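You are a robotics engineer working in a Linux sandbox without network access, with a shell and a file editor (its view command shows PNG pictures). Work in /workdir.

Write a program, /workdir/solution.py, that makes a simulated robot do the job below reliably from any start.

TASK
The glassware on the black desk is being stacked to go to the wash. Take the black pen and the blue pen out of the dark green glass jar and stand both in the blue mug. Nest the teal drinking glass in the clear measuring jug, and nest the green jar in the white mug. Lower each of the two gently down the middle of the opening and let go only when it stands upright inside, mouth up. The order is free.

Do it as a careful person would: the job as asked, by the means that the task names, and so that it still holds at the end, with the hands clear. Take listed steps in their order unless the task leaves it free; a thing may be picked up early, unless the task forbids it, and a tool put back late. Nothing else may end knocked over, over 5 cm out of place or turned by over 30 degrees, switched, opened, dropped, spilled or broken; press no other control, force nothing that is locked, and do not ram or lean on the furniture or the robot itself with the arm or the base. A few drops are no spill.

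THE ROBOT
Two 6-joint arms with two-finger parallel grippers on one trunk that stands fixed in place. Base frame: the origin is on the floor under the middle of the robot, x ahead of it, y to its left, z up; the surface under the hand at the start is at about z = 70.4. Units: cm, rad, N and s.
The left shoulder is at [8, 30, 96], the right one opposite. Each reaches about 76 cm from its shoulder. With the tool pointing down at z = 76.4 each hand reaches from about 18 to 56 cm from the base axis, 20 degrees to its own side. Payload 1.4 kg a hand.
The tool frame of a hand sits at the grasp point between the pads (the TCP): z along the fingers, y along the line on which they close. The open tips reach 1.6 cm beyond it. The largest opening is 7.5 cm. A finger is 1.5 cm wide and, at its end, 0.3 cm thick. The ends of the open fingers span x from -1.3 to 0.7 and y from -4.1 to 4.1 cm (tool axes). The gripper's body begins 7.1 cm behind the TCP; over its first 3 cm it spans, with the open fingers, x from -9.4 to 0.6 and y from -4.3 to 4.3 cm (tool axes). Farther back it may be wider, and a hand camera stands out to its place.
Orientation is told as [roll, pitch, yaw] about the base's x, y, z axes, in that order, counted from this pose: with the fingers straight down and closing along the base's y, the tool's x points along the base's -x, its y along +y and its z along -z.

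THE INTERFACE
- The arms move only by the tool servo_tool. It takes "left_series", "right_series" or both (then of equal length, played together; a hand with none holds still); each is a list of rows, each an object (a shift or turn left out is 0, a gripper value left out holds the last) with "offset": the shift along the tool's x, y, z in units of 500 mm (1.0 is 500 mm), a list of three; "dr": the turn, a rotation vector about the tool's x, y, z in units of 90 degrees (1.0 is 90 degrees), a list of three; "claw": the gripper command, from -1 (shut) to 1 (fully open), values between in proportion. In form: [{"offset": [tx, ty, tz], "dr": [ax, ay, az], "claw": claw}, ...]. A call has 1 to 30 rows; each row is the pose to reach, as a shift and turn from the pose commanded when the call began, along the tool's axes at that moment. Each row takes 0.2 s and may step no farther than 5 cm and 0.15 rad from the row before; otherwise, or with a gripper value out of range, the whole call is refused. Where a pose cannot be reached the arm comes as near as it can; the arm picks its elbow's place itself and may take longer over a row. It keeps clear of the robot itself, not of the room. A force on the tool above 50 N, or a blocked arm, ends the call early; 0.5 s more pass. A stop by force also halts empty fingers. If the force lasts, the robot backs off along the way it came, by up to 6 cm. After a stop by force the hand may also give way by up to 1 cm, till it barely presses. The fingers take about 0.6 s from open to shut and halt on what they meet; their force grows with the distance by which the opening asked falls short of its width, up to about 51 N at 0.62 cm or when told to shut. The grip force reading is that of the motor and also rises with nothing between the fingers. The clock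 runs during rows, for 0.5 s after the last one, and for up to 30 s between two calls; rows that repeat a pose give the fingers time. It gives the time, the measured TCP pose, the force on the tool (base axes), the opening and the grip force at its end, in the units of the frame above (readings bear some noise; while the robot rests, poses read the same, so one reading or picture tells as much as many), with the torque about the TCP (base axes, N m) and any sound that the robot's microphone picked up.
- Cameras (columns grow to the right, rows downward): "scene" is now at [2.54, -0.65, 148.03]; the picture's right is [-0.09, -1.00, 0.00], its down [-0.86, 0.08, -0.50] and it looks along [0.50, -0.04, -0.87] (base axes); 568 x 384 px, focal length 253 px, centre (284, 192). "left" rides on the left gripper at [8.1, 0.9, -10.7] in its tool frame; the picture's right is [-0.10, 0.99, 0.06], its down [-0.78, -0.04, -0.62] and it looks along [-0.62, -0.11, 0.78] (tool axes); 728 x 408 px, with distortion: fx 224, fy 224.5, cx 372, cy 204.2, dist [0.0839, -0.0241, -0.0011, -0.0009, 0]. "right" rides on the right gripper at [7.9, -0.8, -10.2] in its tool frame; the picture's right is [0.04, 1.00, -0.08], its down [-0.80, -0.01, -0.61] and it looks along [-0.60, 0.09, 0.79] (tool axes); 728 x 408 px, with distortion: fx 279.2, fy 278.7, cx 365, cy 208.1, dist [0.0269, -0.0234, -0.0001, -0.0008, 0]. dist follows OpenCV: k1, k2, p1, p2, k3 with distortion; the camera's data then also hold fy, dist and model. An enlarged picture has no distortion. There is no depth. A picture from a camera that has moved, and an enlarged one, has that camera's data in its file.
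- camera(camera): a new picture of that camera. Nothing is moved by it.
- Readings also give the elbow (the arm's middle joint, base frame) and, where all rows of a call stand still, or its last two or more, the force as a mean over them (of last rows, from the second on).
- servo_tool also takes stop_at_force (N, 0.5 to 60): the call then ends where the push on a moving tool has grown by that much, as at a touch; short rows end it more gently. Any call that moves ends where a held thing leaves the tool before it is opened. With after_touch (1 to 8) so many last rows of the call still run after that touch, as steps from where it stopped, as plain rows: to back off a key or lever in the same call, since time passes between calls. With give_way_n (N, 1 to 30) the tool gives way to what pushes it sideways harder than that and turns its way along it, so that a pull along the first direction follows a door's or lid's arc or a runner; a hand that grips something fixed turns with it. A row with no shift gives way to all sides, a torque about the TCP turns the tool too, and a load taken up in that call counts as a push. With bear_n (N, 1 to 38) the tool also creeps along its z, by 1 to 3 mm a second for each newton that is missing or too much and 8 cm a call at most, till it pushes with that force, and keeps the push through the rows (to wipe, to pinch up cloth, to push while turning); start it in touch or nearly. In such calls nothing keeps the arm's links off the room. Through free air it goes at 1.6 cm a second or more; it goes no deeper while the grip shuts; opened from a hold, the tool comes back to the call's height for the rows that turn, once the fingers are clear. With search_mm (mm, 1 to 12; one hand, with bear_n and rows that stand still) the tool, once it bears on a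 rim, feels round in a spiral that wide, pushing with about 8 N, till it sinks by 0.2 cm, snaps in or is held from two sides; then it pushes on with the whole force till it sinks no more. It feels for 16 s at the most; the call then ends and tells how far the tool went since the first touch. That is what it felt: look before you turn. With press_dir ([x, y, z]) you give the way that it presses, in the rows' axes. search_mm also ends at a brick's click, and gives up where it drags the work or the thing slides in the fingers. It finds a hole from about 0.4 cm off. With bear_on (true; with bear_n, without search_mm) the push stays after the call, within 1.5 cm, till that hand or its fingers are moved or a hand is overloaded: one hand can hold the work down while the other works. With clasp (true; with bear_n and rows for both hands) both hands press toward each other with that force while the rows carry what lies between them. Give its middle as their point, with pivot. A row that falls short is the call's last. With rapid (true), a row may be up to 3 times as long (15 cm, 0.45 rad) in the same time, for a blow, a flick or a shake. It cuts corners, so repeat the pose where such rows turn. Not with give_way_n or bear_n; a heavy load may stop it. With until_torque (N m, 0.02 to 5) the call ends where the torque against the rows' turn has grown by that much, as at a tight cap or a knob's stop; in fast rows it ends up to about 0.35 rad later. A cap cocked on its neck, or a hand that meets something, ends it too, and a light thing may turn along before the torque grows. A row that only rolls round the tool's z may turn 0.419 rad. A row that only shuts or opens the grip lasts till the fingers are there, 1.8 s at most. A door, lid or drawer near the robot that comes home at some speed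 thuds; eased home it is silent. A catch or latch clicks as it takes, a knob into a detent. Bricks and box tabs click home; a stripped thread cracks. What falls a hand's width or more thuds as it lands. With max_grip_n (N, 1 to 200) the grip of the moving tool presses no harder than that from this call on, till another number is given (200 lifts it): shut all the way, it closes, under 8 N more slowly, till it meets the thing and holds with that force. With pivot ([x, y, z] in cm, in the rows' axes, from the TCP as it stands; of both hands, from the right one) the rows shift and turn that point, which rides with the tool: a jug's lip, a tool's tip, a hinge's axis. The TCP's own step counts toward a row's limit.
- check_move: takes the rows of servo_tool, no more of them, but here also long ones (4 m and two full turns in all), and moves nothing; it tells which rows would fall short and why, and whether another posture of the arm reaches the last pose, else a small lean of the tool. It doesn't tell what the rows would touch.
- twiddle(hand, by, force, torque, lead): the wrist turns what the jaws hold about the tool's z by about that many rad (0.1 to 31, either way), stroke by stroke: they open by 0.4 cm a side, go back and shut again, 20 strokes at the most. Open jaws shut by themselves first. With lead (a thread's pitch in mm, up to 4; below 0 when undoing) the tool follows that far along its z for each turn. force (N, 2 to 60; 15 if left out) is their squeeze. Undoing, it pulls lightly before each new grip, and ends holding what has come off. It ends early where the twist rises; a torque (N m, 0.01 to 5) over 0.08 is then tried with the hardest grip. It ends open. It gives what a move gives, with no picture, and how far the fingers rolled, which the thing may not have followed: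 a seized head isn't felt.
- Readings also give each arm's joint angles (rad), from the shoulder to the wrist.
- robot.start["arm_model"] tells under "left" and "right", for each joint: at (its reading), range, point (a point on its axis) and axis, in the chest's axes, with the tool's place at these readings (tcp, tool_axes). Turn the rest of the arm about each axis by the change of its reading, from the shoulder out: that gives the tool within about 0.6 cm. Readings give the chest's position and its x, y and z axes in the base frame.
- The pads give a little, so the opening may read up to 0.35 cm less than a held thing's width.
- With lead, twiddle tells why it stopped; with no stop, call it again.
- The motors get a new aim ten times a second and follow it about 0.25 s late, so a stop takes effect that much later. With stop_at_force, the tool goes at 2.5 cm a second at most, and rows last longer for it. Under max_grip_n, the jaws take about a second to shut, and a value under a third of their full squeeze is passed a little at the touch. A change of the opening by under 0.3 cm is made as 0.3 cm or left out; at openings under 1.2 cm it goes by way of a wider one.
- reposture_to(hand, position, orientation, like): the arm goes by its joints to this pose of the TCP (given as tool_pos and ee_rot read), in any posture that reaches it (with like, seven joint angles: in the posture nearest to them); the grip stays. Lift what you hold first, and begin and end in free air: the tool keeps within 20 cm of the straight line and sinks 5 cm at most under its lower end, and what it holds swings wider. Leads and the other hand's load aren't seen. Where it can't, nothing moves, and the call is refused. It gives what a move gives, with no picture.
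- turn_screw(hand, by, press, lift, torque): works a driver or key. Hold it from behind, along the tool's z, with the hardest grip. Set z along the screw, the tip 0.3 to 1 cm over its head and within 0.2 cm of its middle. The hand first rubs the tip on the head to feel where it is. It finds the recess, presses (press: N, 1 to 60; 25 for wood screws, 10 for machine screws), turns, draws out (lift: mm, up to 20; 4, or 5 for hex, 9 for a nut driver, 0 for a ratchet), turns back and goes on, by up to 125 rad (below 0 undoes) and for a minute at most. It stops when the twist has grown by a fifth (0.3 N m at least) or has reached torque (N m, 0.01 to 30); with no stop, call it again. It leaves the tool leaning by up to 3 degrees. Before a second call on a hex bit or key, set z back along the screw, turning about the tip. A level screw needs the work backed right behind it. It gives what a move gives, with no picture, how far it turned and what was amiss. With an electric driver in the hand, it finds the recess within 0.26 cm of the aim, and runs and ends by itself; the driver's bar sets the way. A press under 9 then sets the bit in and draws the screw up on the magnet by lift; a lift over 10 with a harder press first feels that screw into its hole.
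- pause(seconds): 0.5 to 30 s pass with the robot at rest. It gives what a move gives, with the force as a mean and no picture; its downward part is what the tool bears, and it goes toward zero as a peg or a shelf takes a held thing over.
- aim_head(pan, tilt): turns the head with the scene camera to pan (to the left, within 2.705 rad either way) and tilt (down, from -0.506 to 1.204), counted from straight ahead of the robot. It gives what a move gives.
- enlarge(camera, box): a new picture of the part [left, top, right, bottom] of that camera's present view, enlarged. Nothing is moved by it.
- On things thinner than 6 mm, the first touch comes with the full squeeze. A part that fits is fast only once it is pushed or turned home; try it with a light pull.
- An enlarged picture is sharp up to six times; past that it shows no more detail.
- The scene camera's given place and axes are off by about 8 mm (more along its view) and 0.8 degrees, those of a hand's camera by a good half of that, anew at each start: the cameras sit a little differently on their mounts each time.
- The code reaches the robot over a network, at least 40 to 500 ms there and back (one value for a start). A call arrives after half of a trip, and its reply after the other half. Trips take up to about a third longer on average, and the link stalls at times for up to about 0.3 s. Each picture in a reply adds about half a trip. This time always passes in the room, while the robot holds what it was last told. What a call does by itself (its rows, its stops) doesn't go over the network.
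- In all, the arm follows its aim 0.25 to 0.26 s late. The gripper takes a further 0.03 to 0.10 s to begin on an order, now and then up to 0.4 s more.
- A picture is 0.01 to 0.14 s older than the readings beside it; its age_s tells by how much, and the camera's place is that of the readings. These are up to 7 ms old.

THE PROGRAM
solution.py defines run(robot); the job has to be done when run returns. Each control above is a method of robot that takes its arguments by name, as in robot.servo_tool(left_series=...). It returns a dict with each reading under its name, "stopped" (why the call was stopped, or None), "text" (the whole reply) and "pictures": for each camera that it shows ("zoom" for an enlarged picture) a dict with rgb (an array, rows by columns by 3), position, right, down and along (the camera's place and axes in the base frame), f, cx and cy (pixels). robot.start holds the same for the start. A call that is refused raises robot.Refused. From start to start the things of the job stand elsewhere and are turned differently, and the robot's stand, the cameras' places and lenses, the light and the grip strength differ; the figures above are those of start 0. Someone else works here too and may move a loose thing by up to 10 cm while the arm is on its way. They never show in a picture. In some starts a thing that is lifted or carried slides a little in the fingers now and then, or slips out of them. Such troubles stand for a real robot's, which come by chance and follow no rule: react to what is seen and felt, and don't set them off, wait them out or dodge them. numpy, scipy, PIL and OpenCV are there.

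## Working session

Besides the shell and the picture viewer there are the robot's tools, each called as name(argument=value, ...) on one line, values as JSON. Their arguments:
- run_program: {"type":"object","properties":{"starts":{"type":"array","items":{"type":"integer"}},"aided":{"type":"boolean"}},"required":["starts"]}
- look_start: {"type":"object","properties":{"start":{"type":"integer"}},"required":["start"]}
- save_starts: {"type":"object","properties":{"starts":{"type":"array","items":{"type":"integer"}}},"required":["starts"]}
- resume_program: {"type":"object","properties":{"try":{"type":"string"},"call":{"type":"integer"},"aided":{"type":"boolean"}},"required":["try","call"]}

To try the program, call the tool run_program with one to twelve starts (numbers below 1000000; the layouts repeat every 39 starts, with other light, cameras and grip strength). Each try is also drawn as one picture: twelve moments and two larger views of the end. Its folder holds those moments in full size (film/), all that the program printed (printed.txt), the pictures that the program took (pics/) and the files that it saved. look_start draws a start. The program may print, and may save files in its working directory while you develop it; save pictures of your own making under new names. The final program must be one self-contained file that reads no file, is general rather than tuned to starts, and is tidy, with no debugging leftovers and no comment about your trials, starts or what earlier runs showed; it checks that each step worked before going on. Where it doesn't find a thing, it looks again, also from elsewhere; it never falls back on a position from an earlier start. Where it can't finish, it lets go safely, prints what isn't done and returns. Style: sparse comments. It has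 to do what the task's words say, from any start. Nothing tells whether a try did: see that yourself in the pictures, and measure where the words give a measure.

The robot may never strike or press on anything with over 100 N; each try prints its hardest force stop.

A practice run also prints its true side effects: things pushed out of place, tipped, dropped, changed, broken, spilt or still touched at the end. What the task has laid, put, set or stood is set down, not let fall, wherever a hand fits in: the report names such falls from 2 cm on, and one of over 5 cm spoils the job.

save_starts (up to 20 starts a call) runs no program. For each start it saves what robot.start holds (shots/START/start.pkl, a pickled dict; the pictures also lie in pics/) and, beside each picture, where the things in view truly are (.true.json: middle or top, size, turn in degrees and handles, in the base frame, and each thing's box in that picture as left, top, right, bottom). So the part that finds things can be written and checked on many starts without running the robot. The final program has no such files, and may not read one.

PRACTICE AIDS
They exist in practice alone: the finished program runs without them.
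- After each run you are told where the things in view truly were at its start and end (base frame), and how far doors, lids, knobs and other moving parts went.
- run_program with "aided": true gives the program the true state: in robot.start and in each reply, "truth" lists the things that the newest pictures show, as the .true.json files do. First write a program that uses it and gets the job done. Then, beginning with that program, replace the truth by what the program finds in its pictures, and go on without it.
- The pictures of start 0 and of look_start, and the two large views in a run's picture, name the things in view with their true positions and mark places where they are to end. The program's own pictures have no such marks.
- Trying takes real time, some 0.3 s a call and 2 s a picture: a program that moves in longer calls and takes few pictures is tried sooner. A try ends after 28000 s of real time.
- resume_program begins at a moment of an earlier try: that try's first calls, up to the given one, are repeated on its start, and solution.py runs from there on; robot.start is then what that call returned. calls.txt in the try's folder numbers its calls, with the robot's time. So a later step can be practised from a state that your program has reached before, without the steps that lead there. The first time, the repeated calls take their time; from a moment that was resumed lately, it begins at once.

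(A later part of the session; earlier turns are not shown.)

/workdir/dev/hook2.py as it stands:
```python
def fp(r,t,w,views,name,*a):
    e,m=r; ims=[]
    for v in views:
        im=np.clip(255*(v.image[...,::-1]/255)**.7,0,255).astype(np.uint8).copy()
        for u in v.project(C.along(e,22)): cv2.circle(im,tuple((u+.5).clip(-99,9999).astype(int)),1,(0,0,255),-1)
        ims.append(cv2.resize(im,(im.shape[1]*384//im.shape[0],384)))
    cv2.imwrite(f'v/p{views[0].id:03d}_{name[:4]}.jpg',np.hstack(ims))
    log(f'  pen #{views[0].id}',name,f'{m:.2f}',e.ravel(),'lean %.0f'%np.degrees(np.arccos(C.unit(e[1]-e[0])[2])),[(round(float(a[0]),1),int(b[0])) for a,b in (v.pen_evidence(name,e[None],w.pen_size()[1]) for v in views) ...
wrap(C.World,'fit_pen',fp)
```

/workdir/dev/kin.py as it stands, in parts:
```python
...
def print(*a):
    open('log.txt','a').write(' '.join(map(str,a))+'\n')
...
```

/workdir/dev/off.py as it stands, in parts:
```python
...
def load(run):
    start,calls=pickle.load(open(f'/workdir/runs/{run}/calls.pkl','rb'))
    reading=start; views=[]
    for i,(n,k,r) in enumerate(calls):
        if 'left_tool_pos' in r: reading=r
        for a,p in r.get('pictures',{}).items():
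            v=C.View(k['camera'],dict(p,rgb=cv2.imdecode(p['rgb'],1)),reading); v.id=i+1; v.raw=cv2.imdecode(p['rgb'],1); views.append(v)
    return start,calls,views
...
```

```bash
cd /workdir && cat src/g_job.py; cat dev/hook.py
```

```text
# --------------------------------------------------------------------------------------- job

NESTS = {'glass': 'jug', 'jar': 'white'}
WALL_OPENING, PEN_OPENING = 4.0, 2.5
PEN_SEEN = 0.25


def wall_grips(kind, height, pitches, walls):
    """Tool poses, in the vessel's frame, that pinch its left or right wall at the rim."""
    shape = SHAPES[kind]
    outer, inner = shape.mouth * height, (shape.mouth - shape.wall) * height
    depths = np.arange(2.5, 0.2, -0.05)[:, None]
    backs = depths * np.tan(pitches)
    fronts = 1.3 * np.cos(pitches) + ((depths - 1.3 * np.sin(pitches)) * np.tan(0.75 - pitches)).clip(0)
    # The inner finger spans a chord of the rim; squeezed on a long one, the vessel would swing.
    deepest = (backs + fronts < 1.2 * inner).argmax(0), np.arange(len(pitches))
    back, front, depth = backs[deepest], fronts[deepest], depths[deepest[0], 0]
    middle = (outer + np.sqrt(inner**2 - (back + front)**2 / 4)) / 2
    return (pose(vec(0, walls * middle, height), vec(-walls * (shape.mouth - shape.foot), 0, 0))
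            @ tool_pose(vec((back - front) / 2, 0, -depth), 0, pitches) @ pose((-0.5, 0, -1.6)))


def vessel_balls(kind, frame):
    """Balls that cover a vessel, given its scaled pose."""
    radius = SHAPES[kind].mouth * norm(frame[:3, 2])
    return np.c_[apply(frame, vec(0, 0, [0.15, 0.5, 0.85])), np.full(3, radius)]


def pen_clearance(tools, opening, pens, radius):
    """Cost of the fingers coming near these pens."""
    balls = finger_balls(opening)
    gaps = [(segment_gap(apply(tools, balls[:, :3]), pen) - balls[:, 3]).min(-1) - radius for pen in pens]
    return sum(25 * (1 - gap / 0.7).clip(0)**2 for gap in gaps)


def best_heading(planner, foot, grips, rise, spare):
    """For each grip on a vessel that stands at foot, the best tool pose and its cost."""
    turns = np.arange(-1.32, 1.33, 0.11)
    tools = pose(foot, vec(0, 0, bearing(foot - shoulder(planner.side)) + turns))[:, None] @ grips
    cost = planner.cost(tools, spare) + planner.cost(moved(tools, rise * UP), spare) + 3 * turns[:, None]**2
    return tools[cost.argmin(0), np.arange(len(grips))], cost.min(0)


class Job:
    def __init__(self, robot):
        self.rig = Rig(robot)
        self.world = self.rig.world
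        self.troubles = (Setback, robot.Refused)
        self.origins, self.nested = {}, set()

    # Vessels

    def vessel_grasp(self, kind):
        """The best hand and tool pose to take a vessel for its nest, after their cost."""
        world, target, options = self.world, NESTS[kind], []
        pitches, walls = grid(np.arange(0.1, 1.41, 0.05), (1, -1))
        grips = wall_grips(kind, world.height(kind), pitches, walls)
        for side in SIDES:
            planner = self.rig.planner(side, WALL_OPENING, laden=False)
            tools, cost = best_heading(planner, world.foot(kind), grips, 4, [kind])
            cost += 25 * (pitches - 0.4)**2 + 150 * (pitches - 0.95).clip(0)**2 + best_heading(
                planner, world.seat(target), grips, world.height(target) + 2, [kind, target])[1]
            options.append((cost.min(), side, tools[cost.argmin()]))
            log('plan', kind, side, cost.min().round(1), pitches[cost.argmin()].round(2), walls[cost.argmin()])
        return min(options, key=lambda option: option[0])

    def pick_vessel(self, kind):
        rig, world = self.rig, self.world
        rig.watch((world.middle(kind) + world.middle(NESTS[kind])) / 2)
        rig.locate(NESTS[kind])
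        rig.locate(kind)
        (cost, side, tool), foot = self.vessel_grasp(kind), world.foot(kind)
        if cost > IMPOSSIBLE:
            raise Setback('the %s is out of reach' % NAMES[kind])
        rig.asked[side] = WALL_OPENING
        rig.travel(side, moved(tool, 4 * UP), [kind])
        rig.settle(side, moved(tool, 4 * UP), 0.3)
        if rig.inspect([kind], 0.3)[1] or norm(world.foot(kind) - foot) > 1.5:
            raise Setback('the %s has been moved' % NAMES[kind])
        tool = moved(tool, world.foot(kind) - foot)
        rig.settle(side, moved(tool, 3.3 * UP), 0.15)
        if rig.descend(side, tool) > 0.7:
            raise Setback('the fingers met the rim of the ' + NAMES[kind])
        rig.settle(side, tool)
        rig.grip(side, 0, max_grip_n=8)
        rig.grip(side, 0)
        rig.grip(side, 0, max_grip_n=200)
        if not EMPTY < rig.opening(side) < 1.5:
            raise Setback('the fingers missed the ' + NAMES[kind])
        self.origins[kind] = world.foot(kind)
        world.take(kind, side, rig.tool(side))
        rig.loads[side] = vessel_balls(kind, inv(rig.tool(side)) @ world.frame(kind, rig.tools))
        rig.rise(side, 3.5)

    def track(self, kind, slack, *others):
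        """Update a held vessel's pose; return those of the other vessels that are not seen."""
        rig, world = self.rig, self.world
        side = world.held[kind][0]
        if rig.opening(side) < EMPTY:
            raise Setback('the %s slipped out' % NAMES[kind])
        missing = rig.inspect([kind, *others], slack)[1]
        if kind in missing:
            raise Setback('lost sight of the %s in the hand' % NAMES[kind])
        rig.loads[side] = vessel_balls(kind, inv(rig.tool(side)) @ world.frame(kind, rig.tools))
        log('held', kind, world.vessel(kind, rig.tools)[:3, 3] - world.seat(NESTS[kind]), np.degrees(leaning(world.vessel(kind, rig.tools)[:3, 2])), world.state[world.at[kind]], rig.opening(side))
        return missing

    def upright_at(self, kind, foot):
        """The tool pose that holds the vessel upright there."""
        vessel = self.world.vessel(kind, self.rig.tools)
        return (pose(foot) @ inv(pose(vessel[:3, 3], leaning(vessel[:3, 2])))
                @ self.rig.tool(self.world.held[kind][0]))

    def offset(self, kind):
        """A held vessel's distance from its nest's axis, its height over the floor, and its tilt."""
        vessel = self.world.vessel(kind, self.rig.tools)
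        way = vessel[:3, 3] - self.world.seat(NESTS[kind])
        return norm(way[:2]), way[2], norm(leaning(vessel[:3, 2]))

    def carry(self, kind, foot, rise, spare=()):
        side, tool = self.world.held[kind][0], self.upright_at(kind, foot)
        grip = inv(pose(foot, (0, 0, bearing(tool[:3, 1]) - np.pi / 2))) @ tool
        tool = best_heading(self.rig.planner(side), foot, grip[None], rise, spare)[0][0]
        self.rig.travel(side, moved(tool, rise * UP), spare)

    def set_down(self, kind, floor):
        """Let go of a vessel that rests at this height."""
        rig, world = self.rig, self.world
        side, (x, y, _) = world.held[kind][0], world.vessel(kind, rig.tools)[:3, 3]
        rig.release(side, rig.opening(side) + 1.1)
        world.leave(kind, vec(x, y, floor))
        rig.rise(side, 6.5)

    def lower_vessel(self, kind):
        rig, world, target = self.rig, self.world, NESTS[kind]
        side, depth = world.held[kind][0], (world.mouth(target) - world.seat(target))[2]

        def at(rise):
            return self.upright_at(kind, world.seat(target) + rise * UP)

        def check(slack):
            if self.track(kind, slack, target):
                raise Setback('the %s has been moved' % NAMES[target])
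            return self.offset(kind)

        self.track(kind, 0.3)
        rig.locate(target)
        self.carry(kind, world.seat(target), depth + 3, [target])
        rig.watch(world.mouth(target))
        check(0.3)
        for _ in range(5):
            rig.settle(side, at(depth + 0.8))
            aside, _, tilt = check(0.1)
            if aside < 0.13 and tilt < 0.02:
                break
        for rise, step in ((depth - 1.5, 0.8), (depth / 2, 1.5), (1.0, 1.5), (-0.7, 0.5)):
            rig.descend(side, at(rise), step)
            aside, above, tilt = check(0.1)
            if aside > 1 or above > max(rise, 0) + 0.9 or tilt > 0.09:
                raise Setback('the %s caught in the %s' % (NAMES[kind], NAMES[target]))
        self.set_down(kind, world.seat(target)[2])

    def nest(self, kind):
        rig, world, target = self.rig, self.world, NESTS[kind]
        if kind not in world.held and not world.within(kind, target):
            self.pick_vessel(kind)
        if kind in world.held:
            self.lower_vessel(kind)
        rig.watch(world.middle(target))
        rig.locate(target)
        if rig.inspect([kind, target])[1]:
            rig.refind(kind)
            raise Setback('the %s is not in the %s' % (NAMES[kind], NAMES[target]))

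    # Pens

    def find_pens(self, views, kind):
        """Fit the pens that should stand in this vessel."""
        world = self.world
        names = [name for name in PENS if world.homes[name] == kind]
        for name in names:
            world.pens.pop(name, None)
        for name in names:
            world.pens[name], merit = world.standing_pen(views, name, kind)

    def pen_grasp(self, side, name):
        """The best tool poses to take a standing pen and to end its pull, after their cost."""
        world, planner = self.world, self.rig.planner(side, PEN_OPENING)
        kind, (foot, top) = world.homes[name], world.pens[name]
        axis, mouth = unit(top - foot), world.mouth(kind)
        turns, pitches, downs, tips = grid(np.arange(-1.2, 1.21, 0.12), np.arange(0.2, 1.5, 0.08),
                                           (1.1, 1.5, 1.9), (0, 0.13, 0.26))
        headings = bearing(top - shoulder(side)) + turns
        tools = (pose(top - downs[:, None] * axis, leaning(axis)) @ tool_pose((0, 0, 0), headings, pitches)
                 @ pose(vec(0.15, 0, 0.6 * np.sin(pitches)**2 - 0.95)))
        crossing = foot + axis * (mouth[2] - foot[2]) / axis[2]
        outs = (pose((crossing + mouth) / 2 + 2 * UP, tips[:, None] * level(headings - np.pi / 2))
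                @ pose(-foot) @ tools)
        balls = finger_balls(PEN_OPENING)
        centres = apply(tools, balls[:, :3]) - mouth
        rim = (np.hypot(norm(centres[..., :2], axis=-1) - world.bores(kind)[1], centres[..., 2].clip(0))
               - balls[:, 3]).min(-1)
        cost = (planner.cost(np.array([tools, moved(tools, 4.5 * axis), outs]), [kind]).sum(0)
                + 3 * turns**2 + 20 * tips + 10 * (pitches - 0.5)**2 + 10 * (1.9 - downs)
                + 25 * (1 - rim / 0.8).clip(0)**2
                + sum(pen_clearance(tools, opening, world.mates(name, kind), world.pen_size()[1])
                      for opening in (0.5, PEN_OPENING)))
        best = cost.argmin()
        log('plan', name, side, cost[best].round(1), np.array([turns[best], pitches[best], downs[best], tips[best], rim[best]]))
        return cost[best], tools[best], outs[best]

    def pick_pen(self, names):
        rig, world = self.rig, self.world
        (cost, tool, out), side, name = min(
            ((self.pen_grasp(side, name), side, name) for side in SIDES for name in names),
            key=lambda option: option[0][0])
        if cost > IMPOSSIBLE:
            raise Setback('the %s is out of reach' % name)
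        kind, planned = world.homes[name], world.pens[name]
        lift = 4.5 * unit(planned[1] - planned[0])
        rig.asked[side] = PEN_OPENING
        rig.travel(side, moved(tool, lift), [kind])
        rig.settle(side, moved(tool, lift), 0.3)
        views, missing = rig.inspect([kind], 0.3)
        if missing:
            raise Setback('the %s has been moved' % NAMES[kind])
        ends, merit = world.sighted_pen(views[-1], name)
        shift = (ends[1] - planned[1]) * (merit > PEN_SEEN)
        if norm(shift) > 1.3:
            raise Setback('the %s has moved' % name)
        tool, out = moved(tool, shift), moved(out, shift)
        rig.settle(side, moved(tool, lift))
        if rig.descend(side, tool) > 0.7:
            raise Setback('the fingers met something over the ' + name)
        rig.settle(side, tool)
        rig.grip(side, 0, max_grip_n=25)
        rig.grip(side, 0)
        if not 0.35 < rig.opening(side) < 1.45:
            raise Setback('the fingers missed the ' + name)
        self.pen_grip = apply(inv(rig.tool(side)), world.pens.pop(name)) * (1, 0, 1)
        world.homes[name], rig.loads[side] = side, np.c_[along(self.pen_grip, 8), np.ones(8)]
        for stage in between(tool, out, (0.2, 0.45, 0.7, 1)):
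            rig.nudge(side, stage, pace=1.0)

    def pen_stand(self, side, name):
        """The best tool pose that stands the held pen in the mug, leaning out of the way to the jar."""
        world, planner, grip = self.world, self.rig.planner(side, PEN_OPENING), self.pen_grip
        seat, (length, radius), mates = world.seat('blue'), world.pen_size(), world.mates(name, 'blue')
        turns, ways = grid(np.arange(-1.2, 1.21, 0.12), np.arange(16) * np.pi / 8)
        down = grip[0] - grip[1]
        tools = (pose(seat + 0.8 * level(ways), 0.17 * level(ways + np.pi / 2))
                 @ tool_pose((0, 0, 0), bearing(seat - shoulder(side)) + turns, np.arctan2(down[0], down[2]))
                 @ pose(-grip[0]))
        cost = (planner.cost(np.array([tools, moved(tools, world.mouth('blue') - seat + 3 * UP)]),
                             ['blue']).sum(0) + 3 * turns**2 + pen_clearance(tools, PEN_OPENING, mates, radius))
        pens = apply(tools, along(grip, 12))
        for mate in mates:
            swept = np.concatenate([pens + rise * UP for rise in (0, 3, 6, 9, 12)], 1)
            cost += 40 * (1 - segment_gap(swept, mate).min(1) / 2).clip(0)**2
        centres, radii = body_balls(*self.vessel_grasp('jar')[1:], WALL_OPENING)
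        resting = pens[:, 7:] + 1.5 * level(ways)[:, None]
        cost += 30 * (1 - (norm(resting[:, :, None] - centres, axis=-1) - radii).min((1, 2)) / 5).clip(0)**2
        log('stand', cost.min().round(1), turns[cost.argmin()].round(2), ways[cost.argmin()].round(2))
        return tools[cost.argmin()]

    def stand_pen(self, name):
        rig, world, side = self.rig, self.world, self.world.homes[name]
        self.find_pens(rig.locate('blue'), 'blue')
        seat, tool = world.seat('blue'), self.pen_stand(side, name)
        rise = world.mouth('blue') - seat + 3 * UP
        rig.travel(side, moved(tool, rise), ['blue'])
        rig.watch(world.mouth('blue'))
        views, missing = rig.inspect(['blue'], 0.3, apply(rig.tool(side), self.pen_grip))
        if missing:
            raise Setback('the blue mug has been moved')
        ends, merit = world.held_pen(views, name, rig.tool(side), self.pen_grip)
        log('held pen', merit, (apply(inv(rig.tool(side)), ends) - self.pen_grip).ravel(), rig.opening(side))
        tool = moved(tool, world.seat('blue') - seat)
        rig.settle(side, moved(tool, rise), 0.2)
        if rig.descend(side, moved(tool, 0.8 * UP), 2.5) > 2:
            raise Setback('the %s met something on its way down' % name)
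        rig.descend(side, moved(tool, -0.2 * UP), 0.6)
        rig.release(side, PEN_OPENING)
        world.homes[name], world.pens[name] = 'blue', apply(tool, self.pen_grip)
        rig.nudge(side, moved(rig.tool(side), 5 * unit(np.diff(world.pens[name], axis=0)[0])))
        rig.watch(world.mouth('blue'))
        self.find_pens(rig.locate('blue'), 'blue')

    def move_pen(self):
        rig, world = self.rig, self.world
        if not any(home in SIDES for home in world.homes.values()) and 'jar' in world.homes.values():
            self.find_pens(rig.circle('jar'), 'jar')
            self.pick_pen([name for name in PENS if world.homes[name] == 'jar'])
        for name in PENS:
            if world.homes[name] in SIDES:
                self.stand_pen(name)

    # The whole

    def recover(self):
        """Note what has left the fingers, and lift the hands clear."""
        rig, world = self.rig, self.world
        for side in SIDES:
            if rig.asked[side] == 0:
                rig.grip(side, 0)
                if rig.loads[side] is None or rig.opening(side) < EMPTY:
                    rig.release(side, rig.opening(side) + 1.5)
                    for kind in list(world.held):
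                        world.leave(kind, vec(*world.vessel(kind, rig.tools)[:2, 3], world.desk))
                    world.homes = {name: 'jar' if home == side else home for name, home in world.homes.items()}
            rig.back_off(side)

    def attempt(self, step, *things):
        for count in range(5):
            try:
                if count:
                    self.recover()
                step(*things)
                return True
            except self.troubles as trouble:
                print(trouble)
        return False


def run(robot):
    job = Job(robot)
    job.rig.survey()
    if job.attempt(job.nest, 'glass') and job.attempt(job.move_pen) and job.attempt(job.move_pen):
        job.attempt(job.nest, 'jar')
"""Development wrapper: logs the program's steps and saves annotated views."""
import sys,time,pickle,traceback,numpy as np,cv2,os,copy
sys.path.insert(0,'/workdir/dev')
import core as C
np.set_printoptions(precision=2,suppress=True,linewidth=200)
LOG=[]; N=[0]; CALLS=[]; RIG=[]
def log(*a): LOG.append(' '.join(map(str,a))); open('log.txt','a').write(LOG[-1]+'\n')
def draw(w,v):
    im=np.clip(255*(v.image[...,::-1]/255)**.7,0,255).astype(np.uint8).copy()
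    im[v.covered>.5]//=np.array([1,1,2],np.uint8)
    for k in v.frames:
        t=w.trace(v,k)
        if len(t.part):
            d,n,c=v.edges(t,3)
            for u,g in zip(t.pixels,(c>0)&(abs(d)<1.3*n)): cv2.circle(im,tuple((u+.5).astype(int)),2,(0,255,0) if g else (0,0,255),-1)
    return im
def wrap(cls,name,after):
    if not hasattr(cls,name): return
    f=getattr(cls,name)
    def g(*a,**k):
        t=time.process_time(); r=f(*a,**k); after(r,time.process_time()-t,*a,**k); return r
    setattr(cls,name,g)
def vinit(r,t,v,*a): v.id=len(CALLS)
wrap(C.View,'__init__',vinit)
def obs(r,t,w,v,kinds=None):
    os.makedirs('v',exist_ok=True); cv2.imwrite(f'v/{v.id:03d}.jpg',draw(w,v))
    log(f'  obs #{v.id}',v.camera,f'f{v.focal:.0f}',' '.join(f'{k}:{s:.2f}/{n}' for k,(s,n) in v.matches.items()),f'desk {w.desk:.2f}',*([np.round(w.state[w.at[v.camera,'rest']]/w.RESIDUAL,1)] if v.camera!='scene' else []),f'{t:.1f}s')
wrap(C.World,'observe',obs)
wrap(C.World,'candidates',lambda r,t,w,v,k:log(f'  cand #{v.id}',k,np.round(r,1).tolist()[:3],f'{t:.1f}s'))
wrap(C.World,'adopt',lambda r,t,w,v,k,p:log('  adopt',k,r))
wrap(C.World,'fit_mount',lambda r,t,w,s,v:log('  mount',s,w.mounts[s]))
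def state(w): return ' '.join(f'{k}{np.r_[w.foot(k),w.height(k)]}' for k in w.known)
def syn(r,t,w,v):
    log('SYNTH',r and (w.synth[:3,3],C.turn_of(w.synth)[2].round(2)),f'{t:.1f}s',state(w))
wrap(C.World,'fit_synth',syn)
wrap(C.Planner,'route',lambda r,t,p,a,b,*x,**k:log('  route',p.side,a[:3,3].round(0),*[x[:3,3].round(0) for x in r],'head %.2f pitch %.2f'%(C.bearing(b[:3,1])-np.pi/2,np.arccos(-b[2,2])),f'{t:.1f}s'))
wrap(C.Rig,'settle',lambda r,t,g,s,goal,*a:log(f'  settled #{len(CALLS)}',s,C.difference(g.tool(s),goal)[0],np.degrees(C.difference(g.tool(s),goal)[1]).round(1),'F',g.reading[s+'_wrist_force']))
wrap(C.Rig,'grip',lambda r,t,g,s,o,**k:log(f'  grip #{len(CALLS)}',s,round(o,2),'->',g.opening(s),g.reading[s+'_grip_force']))
wrap(C.Rig,'__init__',lambda r,t,g,*a:RIG.append(g))
C.print=lambda *a:log(f'>> #{len(CALLS)}',*a); C.log=lambda *a:log(f' . #{len(CALLS)}',*a)
if os.path.exists('/workdir/dev/hook2.py'): exec(open('/workdir/dev/hook2.py').read())
SNAPS=[]
_cf=C.World.confirm
def _g(w,views,kinds,slack): SNAPS.append((len(CALLS),copy.deepcopy(w.__dict__),list(kinds),slack)); return _cf(w,views,kinds,slack)
C.World.confirm=_g
class Proxy:
    def __init__(s,r): s.r=r; s.start=r.start; s.Refused=r.Refused
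    def __getattr__(s,n):
        def f(**k):
            r=getattr(s.r,n)(**k); c=dict(r); c['pictures']={a:dict(p,rgb=cv2.imencode('.png',p['rgb'])[1]) for a,p in r.get('pictures',{}).items()}; CALLS.append((n,k,c))
            if r.get('stopped'): log(f'!! #{len(CALLS)} stopped',r['stopped'])
            for l in r['text'].split('\n'):
                if 'sound' in l or 'heard' in l: log(f'!! #{len(CALLS)}',l)
            return r
        return f
def run(robot):
    t=time.time()
    try: C.run(Proxy(robot))
    except Exception: log(traceback.format_exc()); print(traceback.format_exc()[-200:])
    if RIG: log('END',state(RIG[0].world),f'real {time.time()-t:.0f}s')
    print('\n'.join(l[:150] for l in LOG if l[:2] in('>>','!!'))[-700:])
    pickle.dump(SNAPS,open('snaps.pkl','wb'))
    pickle.dump((robot.start,CALLS),open('calls.pkl','wb'))
```

```bash
cd /workdir && ls . dev runs 2>/dev/null | head -150; cat dev/ed.py dev/lg.sh dev/tt.py dev/feas.py dev/off.py dev/cf.py dev/tr.py dev/hook2.py
```

```text
.:
build.sh
dev
mont.py
pics
runs
shots
solution.py
src
start0
tab.py
tab.txt
v

dev:
__pycache__
ba.py
ba_013_start2.pkl
ba_013_start33.pkl
ba_013_start8.pkl
cal.py
cal2.py
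cf.py
core.py
crop.py
cs.py
ed.py
em.py
err.py
err2.py
ev.py
feas.py
feas2.py
feas3.py
ff.py
fr.py
fv.py
gv.py
hook.py
hook2.py
kin.py
lag.py
lg.sh
mont.py
off.py
ov.py
pc.py
poses.pkl
ps.sh
pt.py
shp.py
snap.py
sv.py
t1.pkl
t1.py
t2.py
t3.py
t4.py
t5.py
tr.py
tt.py
vis.py

runs:
003_start10
004_start3
004_start8
005_start20
006_start0
006_start16
007_start0
008_start0
009_start0
010_start0
011_start0
012_start0
012_start2
013_start2
013_start33
013_start6
013_start8
014_start25
015_start16
015_start2
015_start25
015_start6
016_start1
016_start11
016_start16
016_start19
016_start21
016_start30
016_start36
016_start8
def sub(path,old,new,count=1):
    p='/workdir/src/'+path if '/' not in path else path
    s=open(p).read()
    assert s.count(old)>=1, ('missing',old[:60])
    assert count!=1 or s.count(old)==1, ('many',old[:60])
    open(p,'w').write(s.replace(old,new))
def cut(path,start,end,new):
    p='/workdir/src/'+path if '/' not in path else path
    s=open(p).read(); assert s.count(start)==1,('start',start,s.count(start))
    i=s.index(start); j=len(s) if end is None else s.index(end,i+1)
    open(p,'w').write(s[:i]+new+s[j:])
#!/bin/sh
# lg.sh run from to
awk -v a=$2 -v b=$3 '{ if (match($0,/#[0-9]+/)) n=substr($0,RSTART+1,RLENGTH-1)+0; if (n>=a && n<=b) print }' /workdir/runs/$1/log.txt | sed 's/ desk / d/; s/ [0-9.]*s$//; s/  */ /g; s/\[ /[/g; s/ \]/]/g; s/0\.\([0-9]\)\([0-9]\)\//.\1\2\//g' | cut -c1-${4:-190}
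from off import *
run,name,a,b=sys.argv[1],sys.argv[2],int(sys.argv[3]),int(sys.argv[4])
start,calls=pickle.load(open(f'/workdir/runs/{run}/calls.pkl','rb')); last=None
for i in range(a-1,min(b,len(calls))):
    n,k,r=calls[i]
    t=[(x['centre'],x.get('tilt'),x.get('foot_top_z',[0])[0]) for x in r.get('truth',[]) if x['name'] in name.split(',')]
    if t!=last: print(i+1,str(t).replace(',',''))
    last=t
import sys,numpy as np,time
import core as C
from cal import named
from sv import kframe
np.set_printoptions(precision=2,suppress=True,linewidth=200)
OUT=[]
C.log=lambda *a:OUT.append(a)
def world(s):
    w=C.World(); N=named(s); w.state[w.at['desk']]=N[0][1][2]
    for k,p,h in N: w.put(k,[p[0],p[1],0,0,0,h],[0]*6); w.known.append(k)
    K,yaw=kframe(s); w.synth=C.pose((K[0],K[1],w.desk),(0,0,yaw))
    feet=np.array([w.foot(k) for k in w.known])
    return w
class Stub:
    def __init__(s,w): s.world=w; s.loads=dict(left=None,right=None)
    def planner(s,side,opening=None,laden=True): return C.Planner(s.world,side,C.tool_pose(C.perch(C.other(side)),0,.6),opening or 1,s.loads[side] if laden else None)
def job(s):
    j=C.Job.__new__(C.Job); j.world=world(s); j.rig=Stub(j.world); return j
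if __name__=='__main__':
  for s in range(39):
    try: j=job(s); w=j.world; assert len(w.known)==5
    except Exception as e: print(s,'no truth'); continue
    line=f'{s:2d}'; t=time.time()
    def ves(kind):
        OUT.clear(); j.rig.target=w.middle(C.NESTS[kind]); c,side,tool=j.vessel_grasp(kind)
        return ' | %s %s %3.0f p%.2f'%(kind,side[0],c,[o[4] for o in OUT if o[2]==side][0])
    line+=ves('glass')
    L,r=w.pen_size(); f=w.seat('jar'); w.pens={'blue pen':np.array([f,f+L*C.UP])+(0.5,1.3,0),'black pen':np.array([f,f+L*C.UP])-(0.5,1.3,0)}
    for name in C.PENS:
        j.rig.target=w.mouth('jar'); OUT.clear()
        (c,tool,out),side=min(((j.pen_grasp(side,name),side) for side in C.SIDES),key=lambda o:o[0][0])
        line+=f' | pen {side[0]} {c:3.0f} p{[o[4] for o in OUT if o[2]==side][0][1]:.2f}'
        j.pen_grip=C.apply(C.inv(tool),w.pens.pop(name)); w.homes[name]=side; T=j.pen_stand(side,name); w.homes[name]='blue'; w.pens[name]=C.apply(T,j.pen_grip); w.pens[name][1]+=1.2*C.level(OUT[-1][3])
        line+=' put %3.0f w%.1f'%(OUT[-1][1],OUT[-1][3])
    print(line+ves('jar'))
import sys,pickle,numpy as np,cv2
sys.path.insert(0,'/workdir/dev')
import core as C
from tr import truth
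np.set_printoptions(precision=2,suppress=True,linewidth=200)
def load(run):
    start,calls=pickle.load(open(f'/workdir/runs/{run}/calls.pkl','rb'))
    reading=start; views=[]
    for i,(n,k,r) in enumerate(calls):
        if 'left_tool_pos' in r: reading=r
        for a,p in r.get('pictures',{}).items():
            v=C.View(k['camera'],dict(p,rgb=cv2.imdecode(p['rgb'],1)),reading); v.id=i+1; v.raw=cv2.imdecode(p['rgb'],1); views.append(v)
    return start,calls,views
class End(BaseException): pass
class Replay:
    class Refused(Exception): pass
    def __init__(s,run,until=10**9):
        s.start,s.calls=pickle.load(open(f'/workdir/runs/{run}/calls.pkl','rb')); s.i=0; s.until=until
    def __getattr__(s,n):
        def f(**k):
            if s.i>=min(len(s.calls),s.until) or s.calls[s.i][0]!=n: raise End(s.i)
            r=dict(s.calls[s.i][2]); s.i+=1
            r['pictures']={a:dict(p,rgb=cv2.imdecode(p['rgb'],1)) for a,p in r['pictures'].items()}
            return r
        return f
from off import *
import hook, copy
from mont import mont
C.World.observe=hook.C.World.observe
hook.log=lambda *a:None; C.log=lambda *a:None
def snaps(run):
    start,calls,views=load(run); V={v.id:v for v in views}
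    for i,d,kinds,slack in pickle.load(open(f'/workdir/runs/{run}/snaps.pkl','rb')):
        w=C.World(); w.__dict__.update(d)
        yield i,w,[V[i-2],V[i-1],V[i]],kinds,slack,calls
if __name__=='__main__':
    import os; os.chdir('/tmp'); ims=[];L=[]
    for run in sys.argv[2:]:
        run,_,pick=run.partition(':'); out=[]
        for i,w,vs,kinds,slack,calls in snaps(run):
            k=sys.argv[1]
            if k not in kinds: continue
            w.place(vs[2]); 
            if C.norm(C.apply(vs[2].frames[k],[[0,0,1]])[0]-vs[2].eye)>28: continue
            m=w.confirm(vs,kinds,slack); out.append(f"{i}{'!' if m else ''}:"+'/'.join('%.0f'%(100*v.matches.get(k,(0,0))[0]) for v in vs))
            if str(i) in pick.split(','): ims.append(hook.draw(w,vs[2])); L.append(out[-1])
        print(run,*out)
    if ims: mont(ims,3,size=(640,640),labels=L)
import numpy as np, json, cv2
def truth(start):
    th={}
    for c in ['scene','left','right']:
        try: d=json.load(open(f'/workdir/shots/{start}/pics/000_{c}.true.json'))
        except: continue
        for t in d['things']: th[(t['name'],tuple(t['centre']))]=t
    return cups(th.values())
def cups(things):
    out=[]
    for t in things:
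        k={'drinking glass':'glass','measuring jug':'jug','mug':'mug','pen jar':'jar'}.get(t['name'])
        if not k: continue
        c=np.array(t['centre']); h=t['size'][2]; y=np.radians(t['yaw']); u=np.array([np.cos(y),np.sin(y),0])
        if k=='mug': c=c-u*0.186*h
        if k=='jug': c=c-u*0.102*h
        c[2]=(t['foot_top_z'][0]+t['foot_top_z'][1]-h+c[2]-h/2)/3
        out.append((k,c,h,y))
    return out
def proj(c,P):
    d=np.asarray(P)-c['position']; z=d@c['along']; x=d@c['right']/z; y=d@c['down']/z
    if 'dist' in c:
        k1,k2,p1,p2,k3=c['dist']; r2=x*x+y*y; f=1+k1*r2+k2*r2*r2
        x,y=x*f+2*p1*x*y+p2*(r2+2*x*x),y*f+p1*(r2+2*y*y)+2*p2*x*y
        x=np.where((r2>4)|(z<0),1e4,x)
    return np.stack([c['cx']+c['f']*x,c['cy']+c.get('fy',c['f'])*y],-1)
def fp(r,t,w,views,name,*a):
    e,m=r; ims=[]
    for v in views:
        im=np.clip(255*(v.image[...,::-1]/255)**.7,0,255).astype(np.uint8).copy()
        for u in v.project(C.along(e,22)): cv2.circle(im,tuple((u+.5).clip(-99,9999).astype(int)),1,(0,0,255),-1)
        ims.append(cv2.resize(im,(im.shape[1]*384//im.shape[0],384)))
    cv2.imwrite(f'v/p{views[0].id:03d}_{name[:4]}.jpg',np.hstack(ims))
    log(f'  pen #{views[0].id}',name,f'{m:.2f}',e.ravel(),'lean %.0f'%np.degrees(np.arccos(C.unit(e[1]-e[0])[2])),[(round(float(a[0]),1),int(b[0])) for a,b in (v.pen_evidence(name,e[None],w.pen_size()[1]) for v in views)],f'{t:.1f}s')
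wrap(C.World,'fit_pen',fp)
```

View /workdir/start0/pics/000_scene.png

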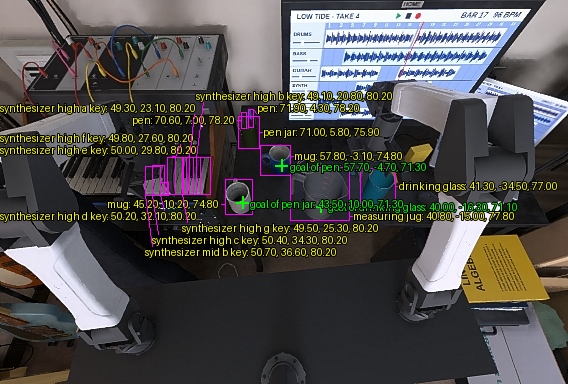

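```bash
cd /workdir && grep -n '>>\|!!' runs/016_start21/log.txt | cut -c1-200; sh dev/lg.sh 016_start21 225 300 | grep -v -e nudge | head -80
```

```text
429:!! #250 stopped stopped in row 7 (right hand): the held thing left the tool; the commanded pose is now the measured one
431:>> #250 stopped in row 7 (right hand): the held thing left the tool; the commanded pose is now the measured one
542:>> #320 lost sight of the green jar in the hand
638:>> #378 lost sight of the green jar in the hand
702:>> #414 lost sight of the green jar in the hand
774:>> #460 lost sight of the green jar in the hand
 obs #225 right f834 blue:.70/44 jar:.98/48 white:1.00/16 d77.06 [-0.1 -0.3 0.4 -1.9 -1.1 -0.]
 obs #228 scene f1362 blue:.96/23 white:.79/56 jug:.63/19 glass:1.00/20 d77.06
 obs #229 left f1168 blue:.77/56 jar:.94/48 white:.79/56 jug:.19/31 glass:.76/34 d77.07 [0.4 0.3 -0.3 -0.4 -0.5 0.8]
 obs #230 right f789 blue:1.00/15 white:.75/56 jug:.86/14 glass:1.00/16 d77.07 [-0.1 -0.3 -0. -1.3 -0.4 0.]
 obs #231 scene f1368 blue:.78/45 jar:.96/48 d77.07
 obs #232 left f1159 blue:.77/56 jar:.79/48 white:.77/56 jug:.41/22 glass:.90/31 d77.08 [0.4 0.4 -0.4 -0.5 -0.5 0.8]
 obs #233 right f1168 blue:.95/22 jar:.85/26 jug:.92/12 glass:1.00/15 d77.08 [-0.4 -0.3 -0.2 -1.6 -0.8 0.1]
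 . #233 plan jar left 39421.3 1.4 1
 . #233 plan jar right 22.2 1.0 1
 route right [24. -40. 106.] [33. -45. 103.] [56. -59. 102.] [65. -59. 92.] head -0.05 pitch 1.00
 settled #235 right [0.03 0.07 0.24] [-0.1 -0.2 0.2] F [1.4, -0.7, 0.1]
 obs #236 scene f1368 blue:.78/45 jar:.97/33 d77.09
 obs #237 left f1159 blue:.77/56 jar:.81/48 white:.79/56 jug:.36/22 glass:.90/31 d77.09 [0.4 0.4 -0.5 -0.5 -0.4 0.8]
 obs #238 right f406 jar:.77/26 d77.09 [0.2 -0.7 1.2 -0.3 -0.1 0.]
 settled #240 right [0.05 -0.06 0.15] [-0.1 -0.1 -0.1] F [0.8, -0.7, -1.2]
 . #241 descend [0.08 -0.18 0.75] [-0. -0.15 1.14] [-0.4, -0.7, 1.7]
 . #242 descend [0. 0.01 -0.16] [-0.02 -0.24 0.97] [-6.9, 4.1, 1.6]
 . #243 descend [0.03 -0.03 -0.03] [0.04 -0.21 1.03] [0.0, 0.0, 1.7]
 . #244 descend [-0.1 -0.02 -0.23] [-0.05 -0.23 0.91] [1.0, -1.3, 1.8]
 settled #245 right [-0.02 -0.03 0.04] [0. 0.1 -0.2] F [3.4, -1.9, 0.1]
 grip #246 right 0 -> 0.69 32.3
 grip #247 right 0 -> 0.69 32.5
 grip #248 right 0 -> 0.69 31.6
!! #250 stopped stopped in row 7 (right hand): the held thing left the tool; the commanded pose is now the measured one
 . #250 resync [0.08 0.08 1.29] [-0.01 -0.02 0.] 0
>> #250 stopped in row 7 (right hand): the held thing left the tool; the commanded pose is now the measured one
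 grip #251 right 0 -> 0.0 41.5
 grip #252 right 1.5 -> 1.5 0.1
 route right [66. -59. 93.] [58. -53. 103.] [40. -46. 104.] [24. -40. 106.] head -0.31 pitch 0.62
 obs #254 scene f1362 blue:.96/23 white:.79/56 jug:.68/19 glass:1.00/19 d77.09
 obs #255 left f1167 blue:.73/56 jar:.53/40 white:.77/56 jug:.23/31 glass:.79/34 d77.09 [0.4 0.4 -0.5 -0.5 -0.4 0.8]
 obs #256 right f789 blue:1.00/15 white:.73/56 jug:.85/13 glass:1.00/17 d77.09 [0.2 -0.4 0. -0.6 -0.2 0.1]
 obs #257 scene f1368 blue:.74/43 jar:.92/48 d77.04
 obs #258 left f1150 blue:.79/56 jar:.88/40 white:.77/56 jug:.32/22 glass:.90/30 d77.04 [0.5 0.2 -0.4 -0.6 -0.4 0.8]
 obs #259 right f1167 blue:.95/21 jar:.87/31 jug:.83/12 glass:1.00/15 d77.05 [-0.3 -0.3 -0.1 -0.9 -0.7 0.]
 . #259 plan jar left 38096.1 1.4 1
 . #259 plan jar right 16.0 1.0 1
 route right [25. -40. 106.] [50. -50. 100.] [61. -54. 97.] [66. -58. 92.] head -0.25 pitch 1.00
 settled #261 right [0.02 0.2 -0.1] [0.2 0. 0.] F [-7.7, 4.4, -1.7]
 obs #262 scene f1368 blue:.83/47 jar:1.00/28 d77.05
 obs #263 left f1149 blue:.77/56 jar:.90/40 white:.79/56 jug:.32/22 glass:.90/29 d77.05 [0.6 0.2 -0.5 -0.6 -0.3 0.8]
 obs #264 right f414 jar:.69/26 d77.04 [0.6 0.7 1.1 0. -0.2 0.]
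 settled #265 right [-0.06 0. -0.25] [0.1 -0. 0.1] F [4.3, -1.0, 1.1]
 . #266 descend [-0.03 -0.11 0.06] [0.2 0.18 1.27] [1.6, -0.5, 2.6]
 . #267 descend [0. 0.02 -0.42] [0.17 0.02 1.07] [-3.4, 1.7, 0.4]
 . #268 descend [-0.03 -0.01 -0.09] [0.16 0.01 1.18] [-1.7, 0.9, 1.7]
 settled #268 right [0.03 0.01 0.09] [-0.2 -0.1 -0.2] F [-1.7, 0.9, 1.7]
 grip #269 right 0 -> 0.96 8.5
 grip #270 right 0 -> 0.96 8.5
 grip #271 right 0 -> 0.9 52.7
 obs #274 scene f1368 blue:.69/36 jar:1.00/20 d77.04
 obs #275 left f1149 blue:.84/56 jar:.93/27 white:.72/40 jug:.35/20 glass:.89/27 d77.04 [0.6 0.1 -0.5 -0.6 -0.4 0.8]
 obs #276 right f315 jar:.73/22 d77.04 [0.8 0.8 0.8 0.1 -0.3 0.]
 . #276 held jar [21.45 -22.08 2.84] [-0.27 0.03 0.] [-0.26 -0. -0.14 -0. 0.01 11.63] 0.87
 obs #277 scene f1362 blue:.96/23 white:.79/56 jug:.82/11 d77.04
 obs #278 left f1167 blue:.75/56 jar:1.00/25 white:.79/56 jug:.26/31 glass:.74/34 d77.04 [0.6 0.1 -0.6 -0.6 -0.4 0.7]
 obs #279 right f219 blue:.80/10 jar:.74/23 d77.03 [0.6 1. 0.7 -0.2 -0.3 0.2]
 route right [67. -58. 92.] [62. -52. 96.] [46. -38. 102.] [45. -36. 100.] head -0.21 pitch 1.00
 obs #281 scene f1133 blue:.72/36 jar:1.00/14 white:.75/36 jug:.94/18 glass:1.00/15 d77.04
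 obs #282 left f875 blue:.79/56 jar:.87/30 white:.79/56 jug:.45/44 glass:.88/48 d77.03 [0.6 0.2 -0.6 -0.6 -0.4 0.7]
 obs #283 right f303 jar:.70/23 d77.03 [-0.1 -0.6 0.8 -0.2 0.1 0.]
 . #283 held jar [0. 0.01 11.58] [0.72 1.33 -0.] [-0.28 0.11 0.07 0.01 0.02 11.63] 0.87
 settled #285 right [0.07 -0.02 0.16] [-0.1 -0.2 -0.1] F [-1.0, 0.3, 0.7]
 obs #286 scene f1232 blue:.74/34 jar:.92/12 white:.78/32 jug:.85/13 d77.03
 obs #287 left f930 blue:.77/56 jar:.84/31 white:.74/46 jug:.34/38 glass:.81/43 d77.03 [0.6 0.2 -0.6 -0.7 -0.4 0.7]
 obs #288 right f302 jar:.70/23 d77.03 [-0.2 -0.9 0.7 -0.3 0.1 0.]
 . #288 held jar [0.06 -0.17 8.84] [-0.2 -0.33 0.] [-0.12 -0.06 0.03 0. 0.01 11.63] 0.87
 settled #291 right [-0.06 0.07 -0.02] [0.1 0.3 0.] F [3.1, 0.0, -0.4]
 obs #292 scene f1221 blue:.71/34 jar:.92/13 white:.77/31 jug:.85/13 d77.03
 obs #293 left f930 blue:.77/56 jar:.71/31 white:.74/46 jug:.34/38 glass:.84/43 d77.03 [0.6 0.2 -0.6 -0.7 -0.3 0.7]
 obs #294 right f303 jar:.65/23 d77.03 [-0.1 -0.6 0.8 -0.3 0.1 0.]
 . #294 held jar [0.16 0.09 9.01] [0.68 -0.5 0.] [-0.08 0.08 -0.04 0.02 0.01 11.63] 0.87
 settled #296 right [-0.08 0.02 -0.12] [-0.1 0.2 0.1] F [-2.2, -0.2, -1.5]
 obs #297 scene f1221 blue:.73/33 jar:1.00/12 white:.76/33 jug:.85/13 d77.03
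 obs #298 left f930 blue:.77/56 jar:.72/32 white:.76/46 jug:.32/37 glass:.84/43 d77.03 [0.6 0.2 -0.7 -0.7 -0.3 0.7]
 obs #299 right f304 jar:.61/23 d77.03 [-0.1 -0.7 0.8 -0.3 0.1 0.]
 . #299 held jar [0.13 -0.07 9.14] [0. -0.29 0.] [-0.08 0.03 -0.05 0.02 0.01 11.63] 0.87
```

```bash
cd /workdir && ls runs/016_start21 runs/016_start21/film; grep -n '>>\|!!' runs/016_start8/log.txt | cut -c1-200;  grep -n '>>\|!!' runs/016_start16/log.txt | cut -c1-200
```

```text
runs/016_start21:
calls.pkl
calls.txt
film
film.png
log.txt
pics
printed.txt
snaps.pkl
solution.py
v

runs/016_start21/film:
00_0s.png
01_20s.png
02_50s.png
03_74s.png
04_101s.png
05_141s.png
06_178s.png
07_248s.png
08_309s.png
09_382s.png
10_528s.png
11_583s.png
526:>> #304 lost sight of the green jar in the hand
631:>> #340 lost sight of the green jar in the hand
773:>> #389 lost sight of the green jar in the hand
913:>> #442 lost sight of the green jar in the hand
490:>> #291 lost sight of the green jar in the hand
611:>> #361 lost sight of the green jar
641:>> #381 lost sight of the green jar
671:>> #401 lost sight of the green jar
701:>> #421 lost sight of the green jar
```

View /workdir/runs/016_start21/film.png

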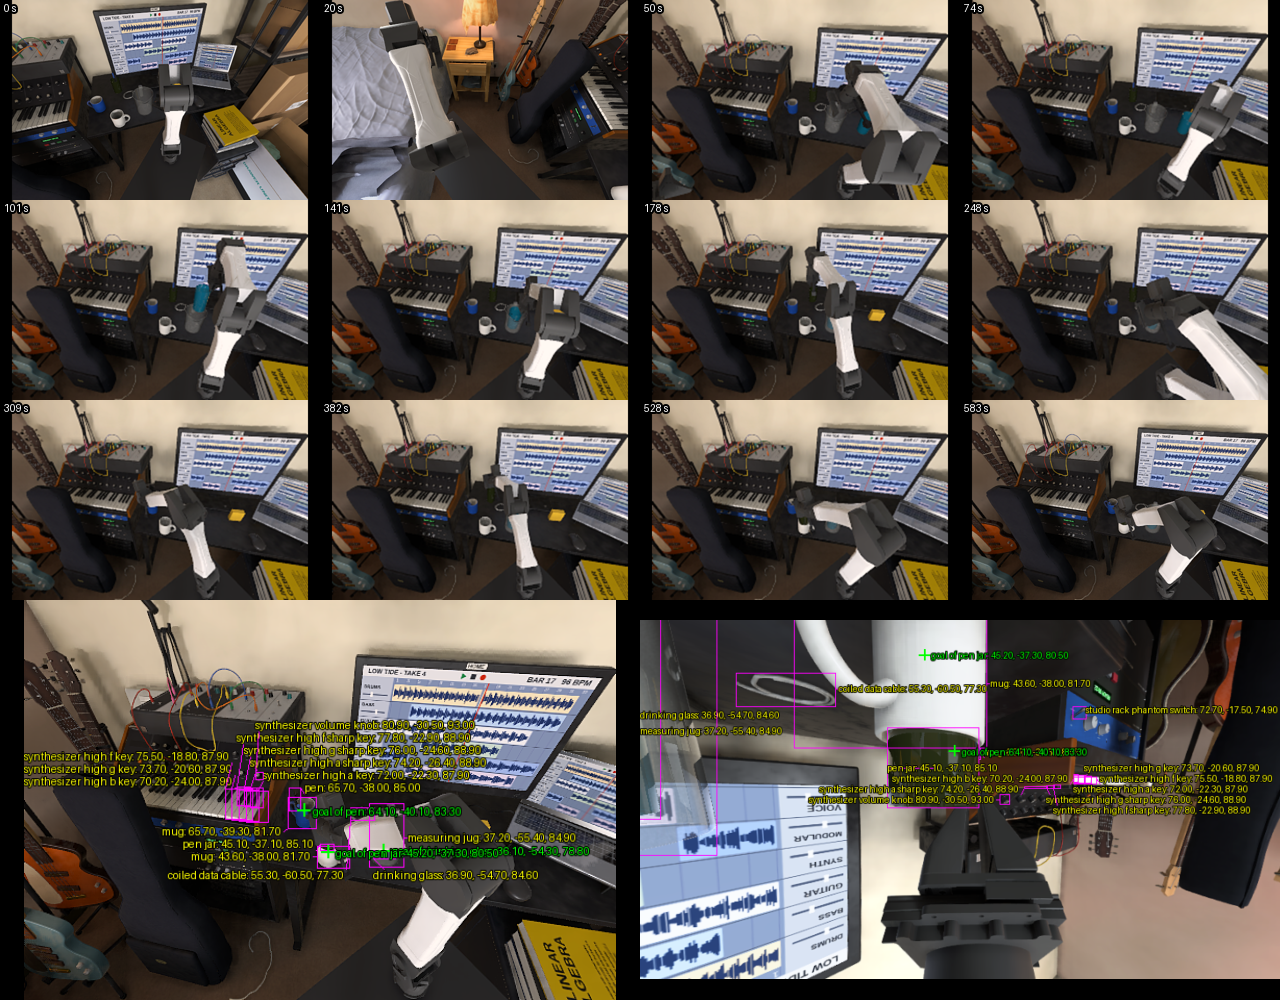

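```bash
cd /workdir && cat runs/016_start21/printed.txt | cut -c1-400 | tail -20; grep -h 'grip #' runs/016_start*/log.txt | awk '{print $3,$4,$6,$7}' | tr '\n' ';' | cut -c1-3500
```

```text
!! #250 stopped stopped in row 7 (right hand): the held thing left the tool; the commanded pose is now the measured one
>> #250 stopped in row 7 (right hand): the held thing left the tool; the commanded pose is now the measured one
>> #320 lost sight of the green jar in the hand
>> #378 lost sight of the green jar in the hand
>> #414 lost sight of the green jar in the hand
>> #460 lost sight of the green jar in the hand
left 0 0.53 8.0;left 0 0.53 8.4;left 0 0.46 57.9;left 1.43 1.42 0.1;left 0 1.09 22.1;left 0 1.09 21.7;left 2.5 2.48 0.0;left 0 0.76 42.0;left 0 0.76 41.8;left 0 0.76 41.9;left 1.74 1.74 0.1;left 0 0.65 34.8;left 0 0.65 35.6;left 0 0.65 35.3;left 1.72 1.73 0.2;left 0 1.03 27.6;left 0 1.03 27.7;left 2.5 2.54 0.2;left 0 1.05 24.4;left 0 1.05 24.3;left 2.5 2.46 0.1;left 0 0.54 7.9;left 0 0.54 7.9;left 0 0.49 55.5;left 0 0.49 55.0;left 1.59 1.59 0.0;right 0 0.56 8.5;right 0 0.56 8.3;right 0 0.56 8.7;right 1.66 1.64 0.1;left 0 0.96 29.4;left 0 0.96 29.9;left 2.5 2.44 0.0;left 0 0.94 30.7;left 0 0.94 31.1;left 2.5 2.54 0.0;left 0 0.6 6.6;left 0 0.6 7.2;left 0 0.6 7.2;left 1.68 1.68 0.1;right 0 0.57 6.6;right 0 0.6 6.7;right 0 0.54 53.8;right 1.58 1.56 0.0;right 0 0.99 32.8;right 0 0.99 32.9;right 2.5 2.49 0.0;right 0 1.02 27.0;right 0 1.02 27.0;right 2.5 2.52 0.2;right 0 0.69 32.3;right 0 0.69 32.5;right 0 0.69 31.6;right 0 0.0 41.5;right 1.5 1.5 0.1;right 0 0.96 8.5;right 0 0.96 8.5;right 0 0.9 52.7;right 0 0.87 50.9;right 0 0.72 42.5;right 0 0.69 43.0;right 0 0.54 7.7;right 0 0.54 7.9;right 0 0.54 7.9;right 1.68 1.67 0.2;left 0 1.1 24.7;left 0 1.1 24.9;left 2.5 2.5 0.0;right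 0 0.61 6.6;right 0 0.61 7.2;right 0 0.57 54.9;right 1.63 1.63 0.0;left 0 1.1 25.3;left 0 1.1 24.9;left 2.5 2.51 0.0;left 0 1.06 24.4;left 0 1.06 23.9;left 2.5 2.47 0.0;right 0 0.99 5.0;right 0 0.99 4.5;right 0 0.91 55.3;right 0 0.87 54.9;right 0 0.87 54.7;right 0 0.8 55.1;right 0 0.72 54.8;right 1.82 1.82 0.1;
```

```bash
cd /workdir/dev && cat > gr.py <<'E'
import pickle,sys,glob,os
for d in sorted(glob.glob('/workdir/runs/'+sys.argv[1])):
    try: start,calls=pickle.load(open(d+'/calls.pkl','rb'))
    except Exception: continue
    for i,(n,k,r) in enumerate(calls):
        if k.get('max_grip_n',99)<20:
            side='left' if 'left_series' in k else 'right'; out=[]
            for j in range(i,min(i+24,len(calls))):
                n2,k2,r2=calls[j]
                if n2=='servo_tool' and len(out)<8: out.append(f"{r2[side+'_grip_width']}/{r2[side+'_grip_force']:.0f}"+('*' if 'max_grip_n' in k2 else '')+('!' if r2['stopped'] else ''))
            print(os.path.basename(d),i+1,*out)
E
python3 gr.py '01[2-9]*'
```

```text
015_start16 49 0.78/40* 0.78/39 0.78/39* 0.78/40 0.78/40 0.78/39 0.78/40 0.78/39
015_start2 49 0.5/12* 0.5/11 0.47/52* 0.47/52 0.47/52 0.0/40! 0.0/40 1.49/0
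015_start2 80 0.53/12* 0.53/11 0.5/52* 0.5/51 0.5/52 0.0/40! 0.0/40 1.49/0
015_start2 118 0.53/11* 0.53/12 0.5/52* 0.5/52 0.5/52 0.5/52 0.5/52 0.5/52
015_start2 297 0.78/33* 0.78/33 0.78/33* 0.78/33 0.78/33 0.0/35! 0.0/35 1.49/0
015_start25 79 0.53/7* 0.53/8 0.46/55* 0.46/55 0.46/54 0.46/55 0.46/55 0.45/55
015_start25 259 0.64/27* 0.64/27 0.64/27* 0.64/27 0.64/27 0.4/55 0.4/55 0.4/55
015_start6 62 0.58/6* 0.59/7 0.54/54* 0.54/54 0.54/54 0.54/54 0.54/53 0.54/54
015_start6 268 0.95/6* 0.95/6 0.83/54* 0.63/53 0.63/54 0.63/54 0.63/54 0.63/54
016_start1 58 0.53/8* 0.53/8 0.46/58* 0.43/58 0.43/58 0.33/58 0.33/58 0.33/58
016_start11 62 0.76/42* 0.76/42 0.76/42* 0.76/42 0.76/42 0.66/36 0.66/36 0.66/37
016_start16 56 0.65/35* 0.65/36 0.65/35* 0.65/35 0.65/35 0.65/35 0.65/34 0.65/35
016_start16 238 0.54/8* 0.54/8 0.49/56* 0.49/55 0.49/55 0.49/55 0.49/55 0.49/55
016_start19 55 0.56/8* 0.56/8 0.56/9* 0.56/8 0.56/9 0.54/8 0.54/8 0.54/8
016_start19 256 0.6/7* 0.6/7 0.6/7* 0.6/6 0.58/7 0.58/7 0.58/6 0.58/6
016_start21 60 0.57/7* 0.6/7 0.54/54* 0.54/54 0.51/54 0.48/54 0.48/54 0.48/54
016_start21 246 0.69/32* 0.69/32 0.69/32* 0.69/32 0.0/42! 0.0/42 1.5/0 1.5/0
016_start21 269 0.96/8* 0.96/8 0.9/53* 0.9/52 0.87/52 0.87/52 0.87/51 0.87/52
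016_start36 53 0.54/8* 0.54/8 0.54/8* 0.54/9 0.56/9 0.56/9 0.56/9 0.56/9
016_start8 62 0.61/7* 0.61/7 0.57/55* 0.57/55 0.57/55 0.57/55 0.57/55 0.57/55
016_start8 262 0.99/5* 0.99/4 0.91/55* 0.91/55 0.91/55 0.91/55 0.91/55 0.91/55
```

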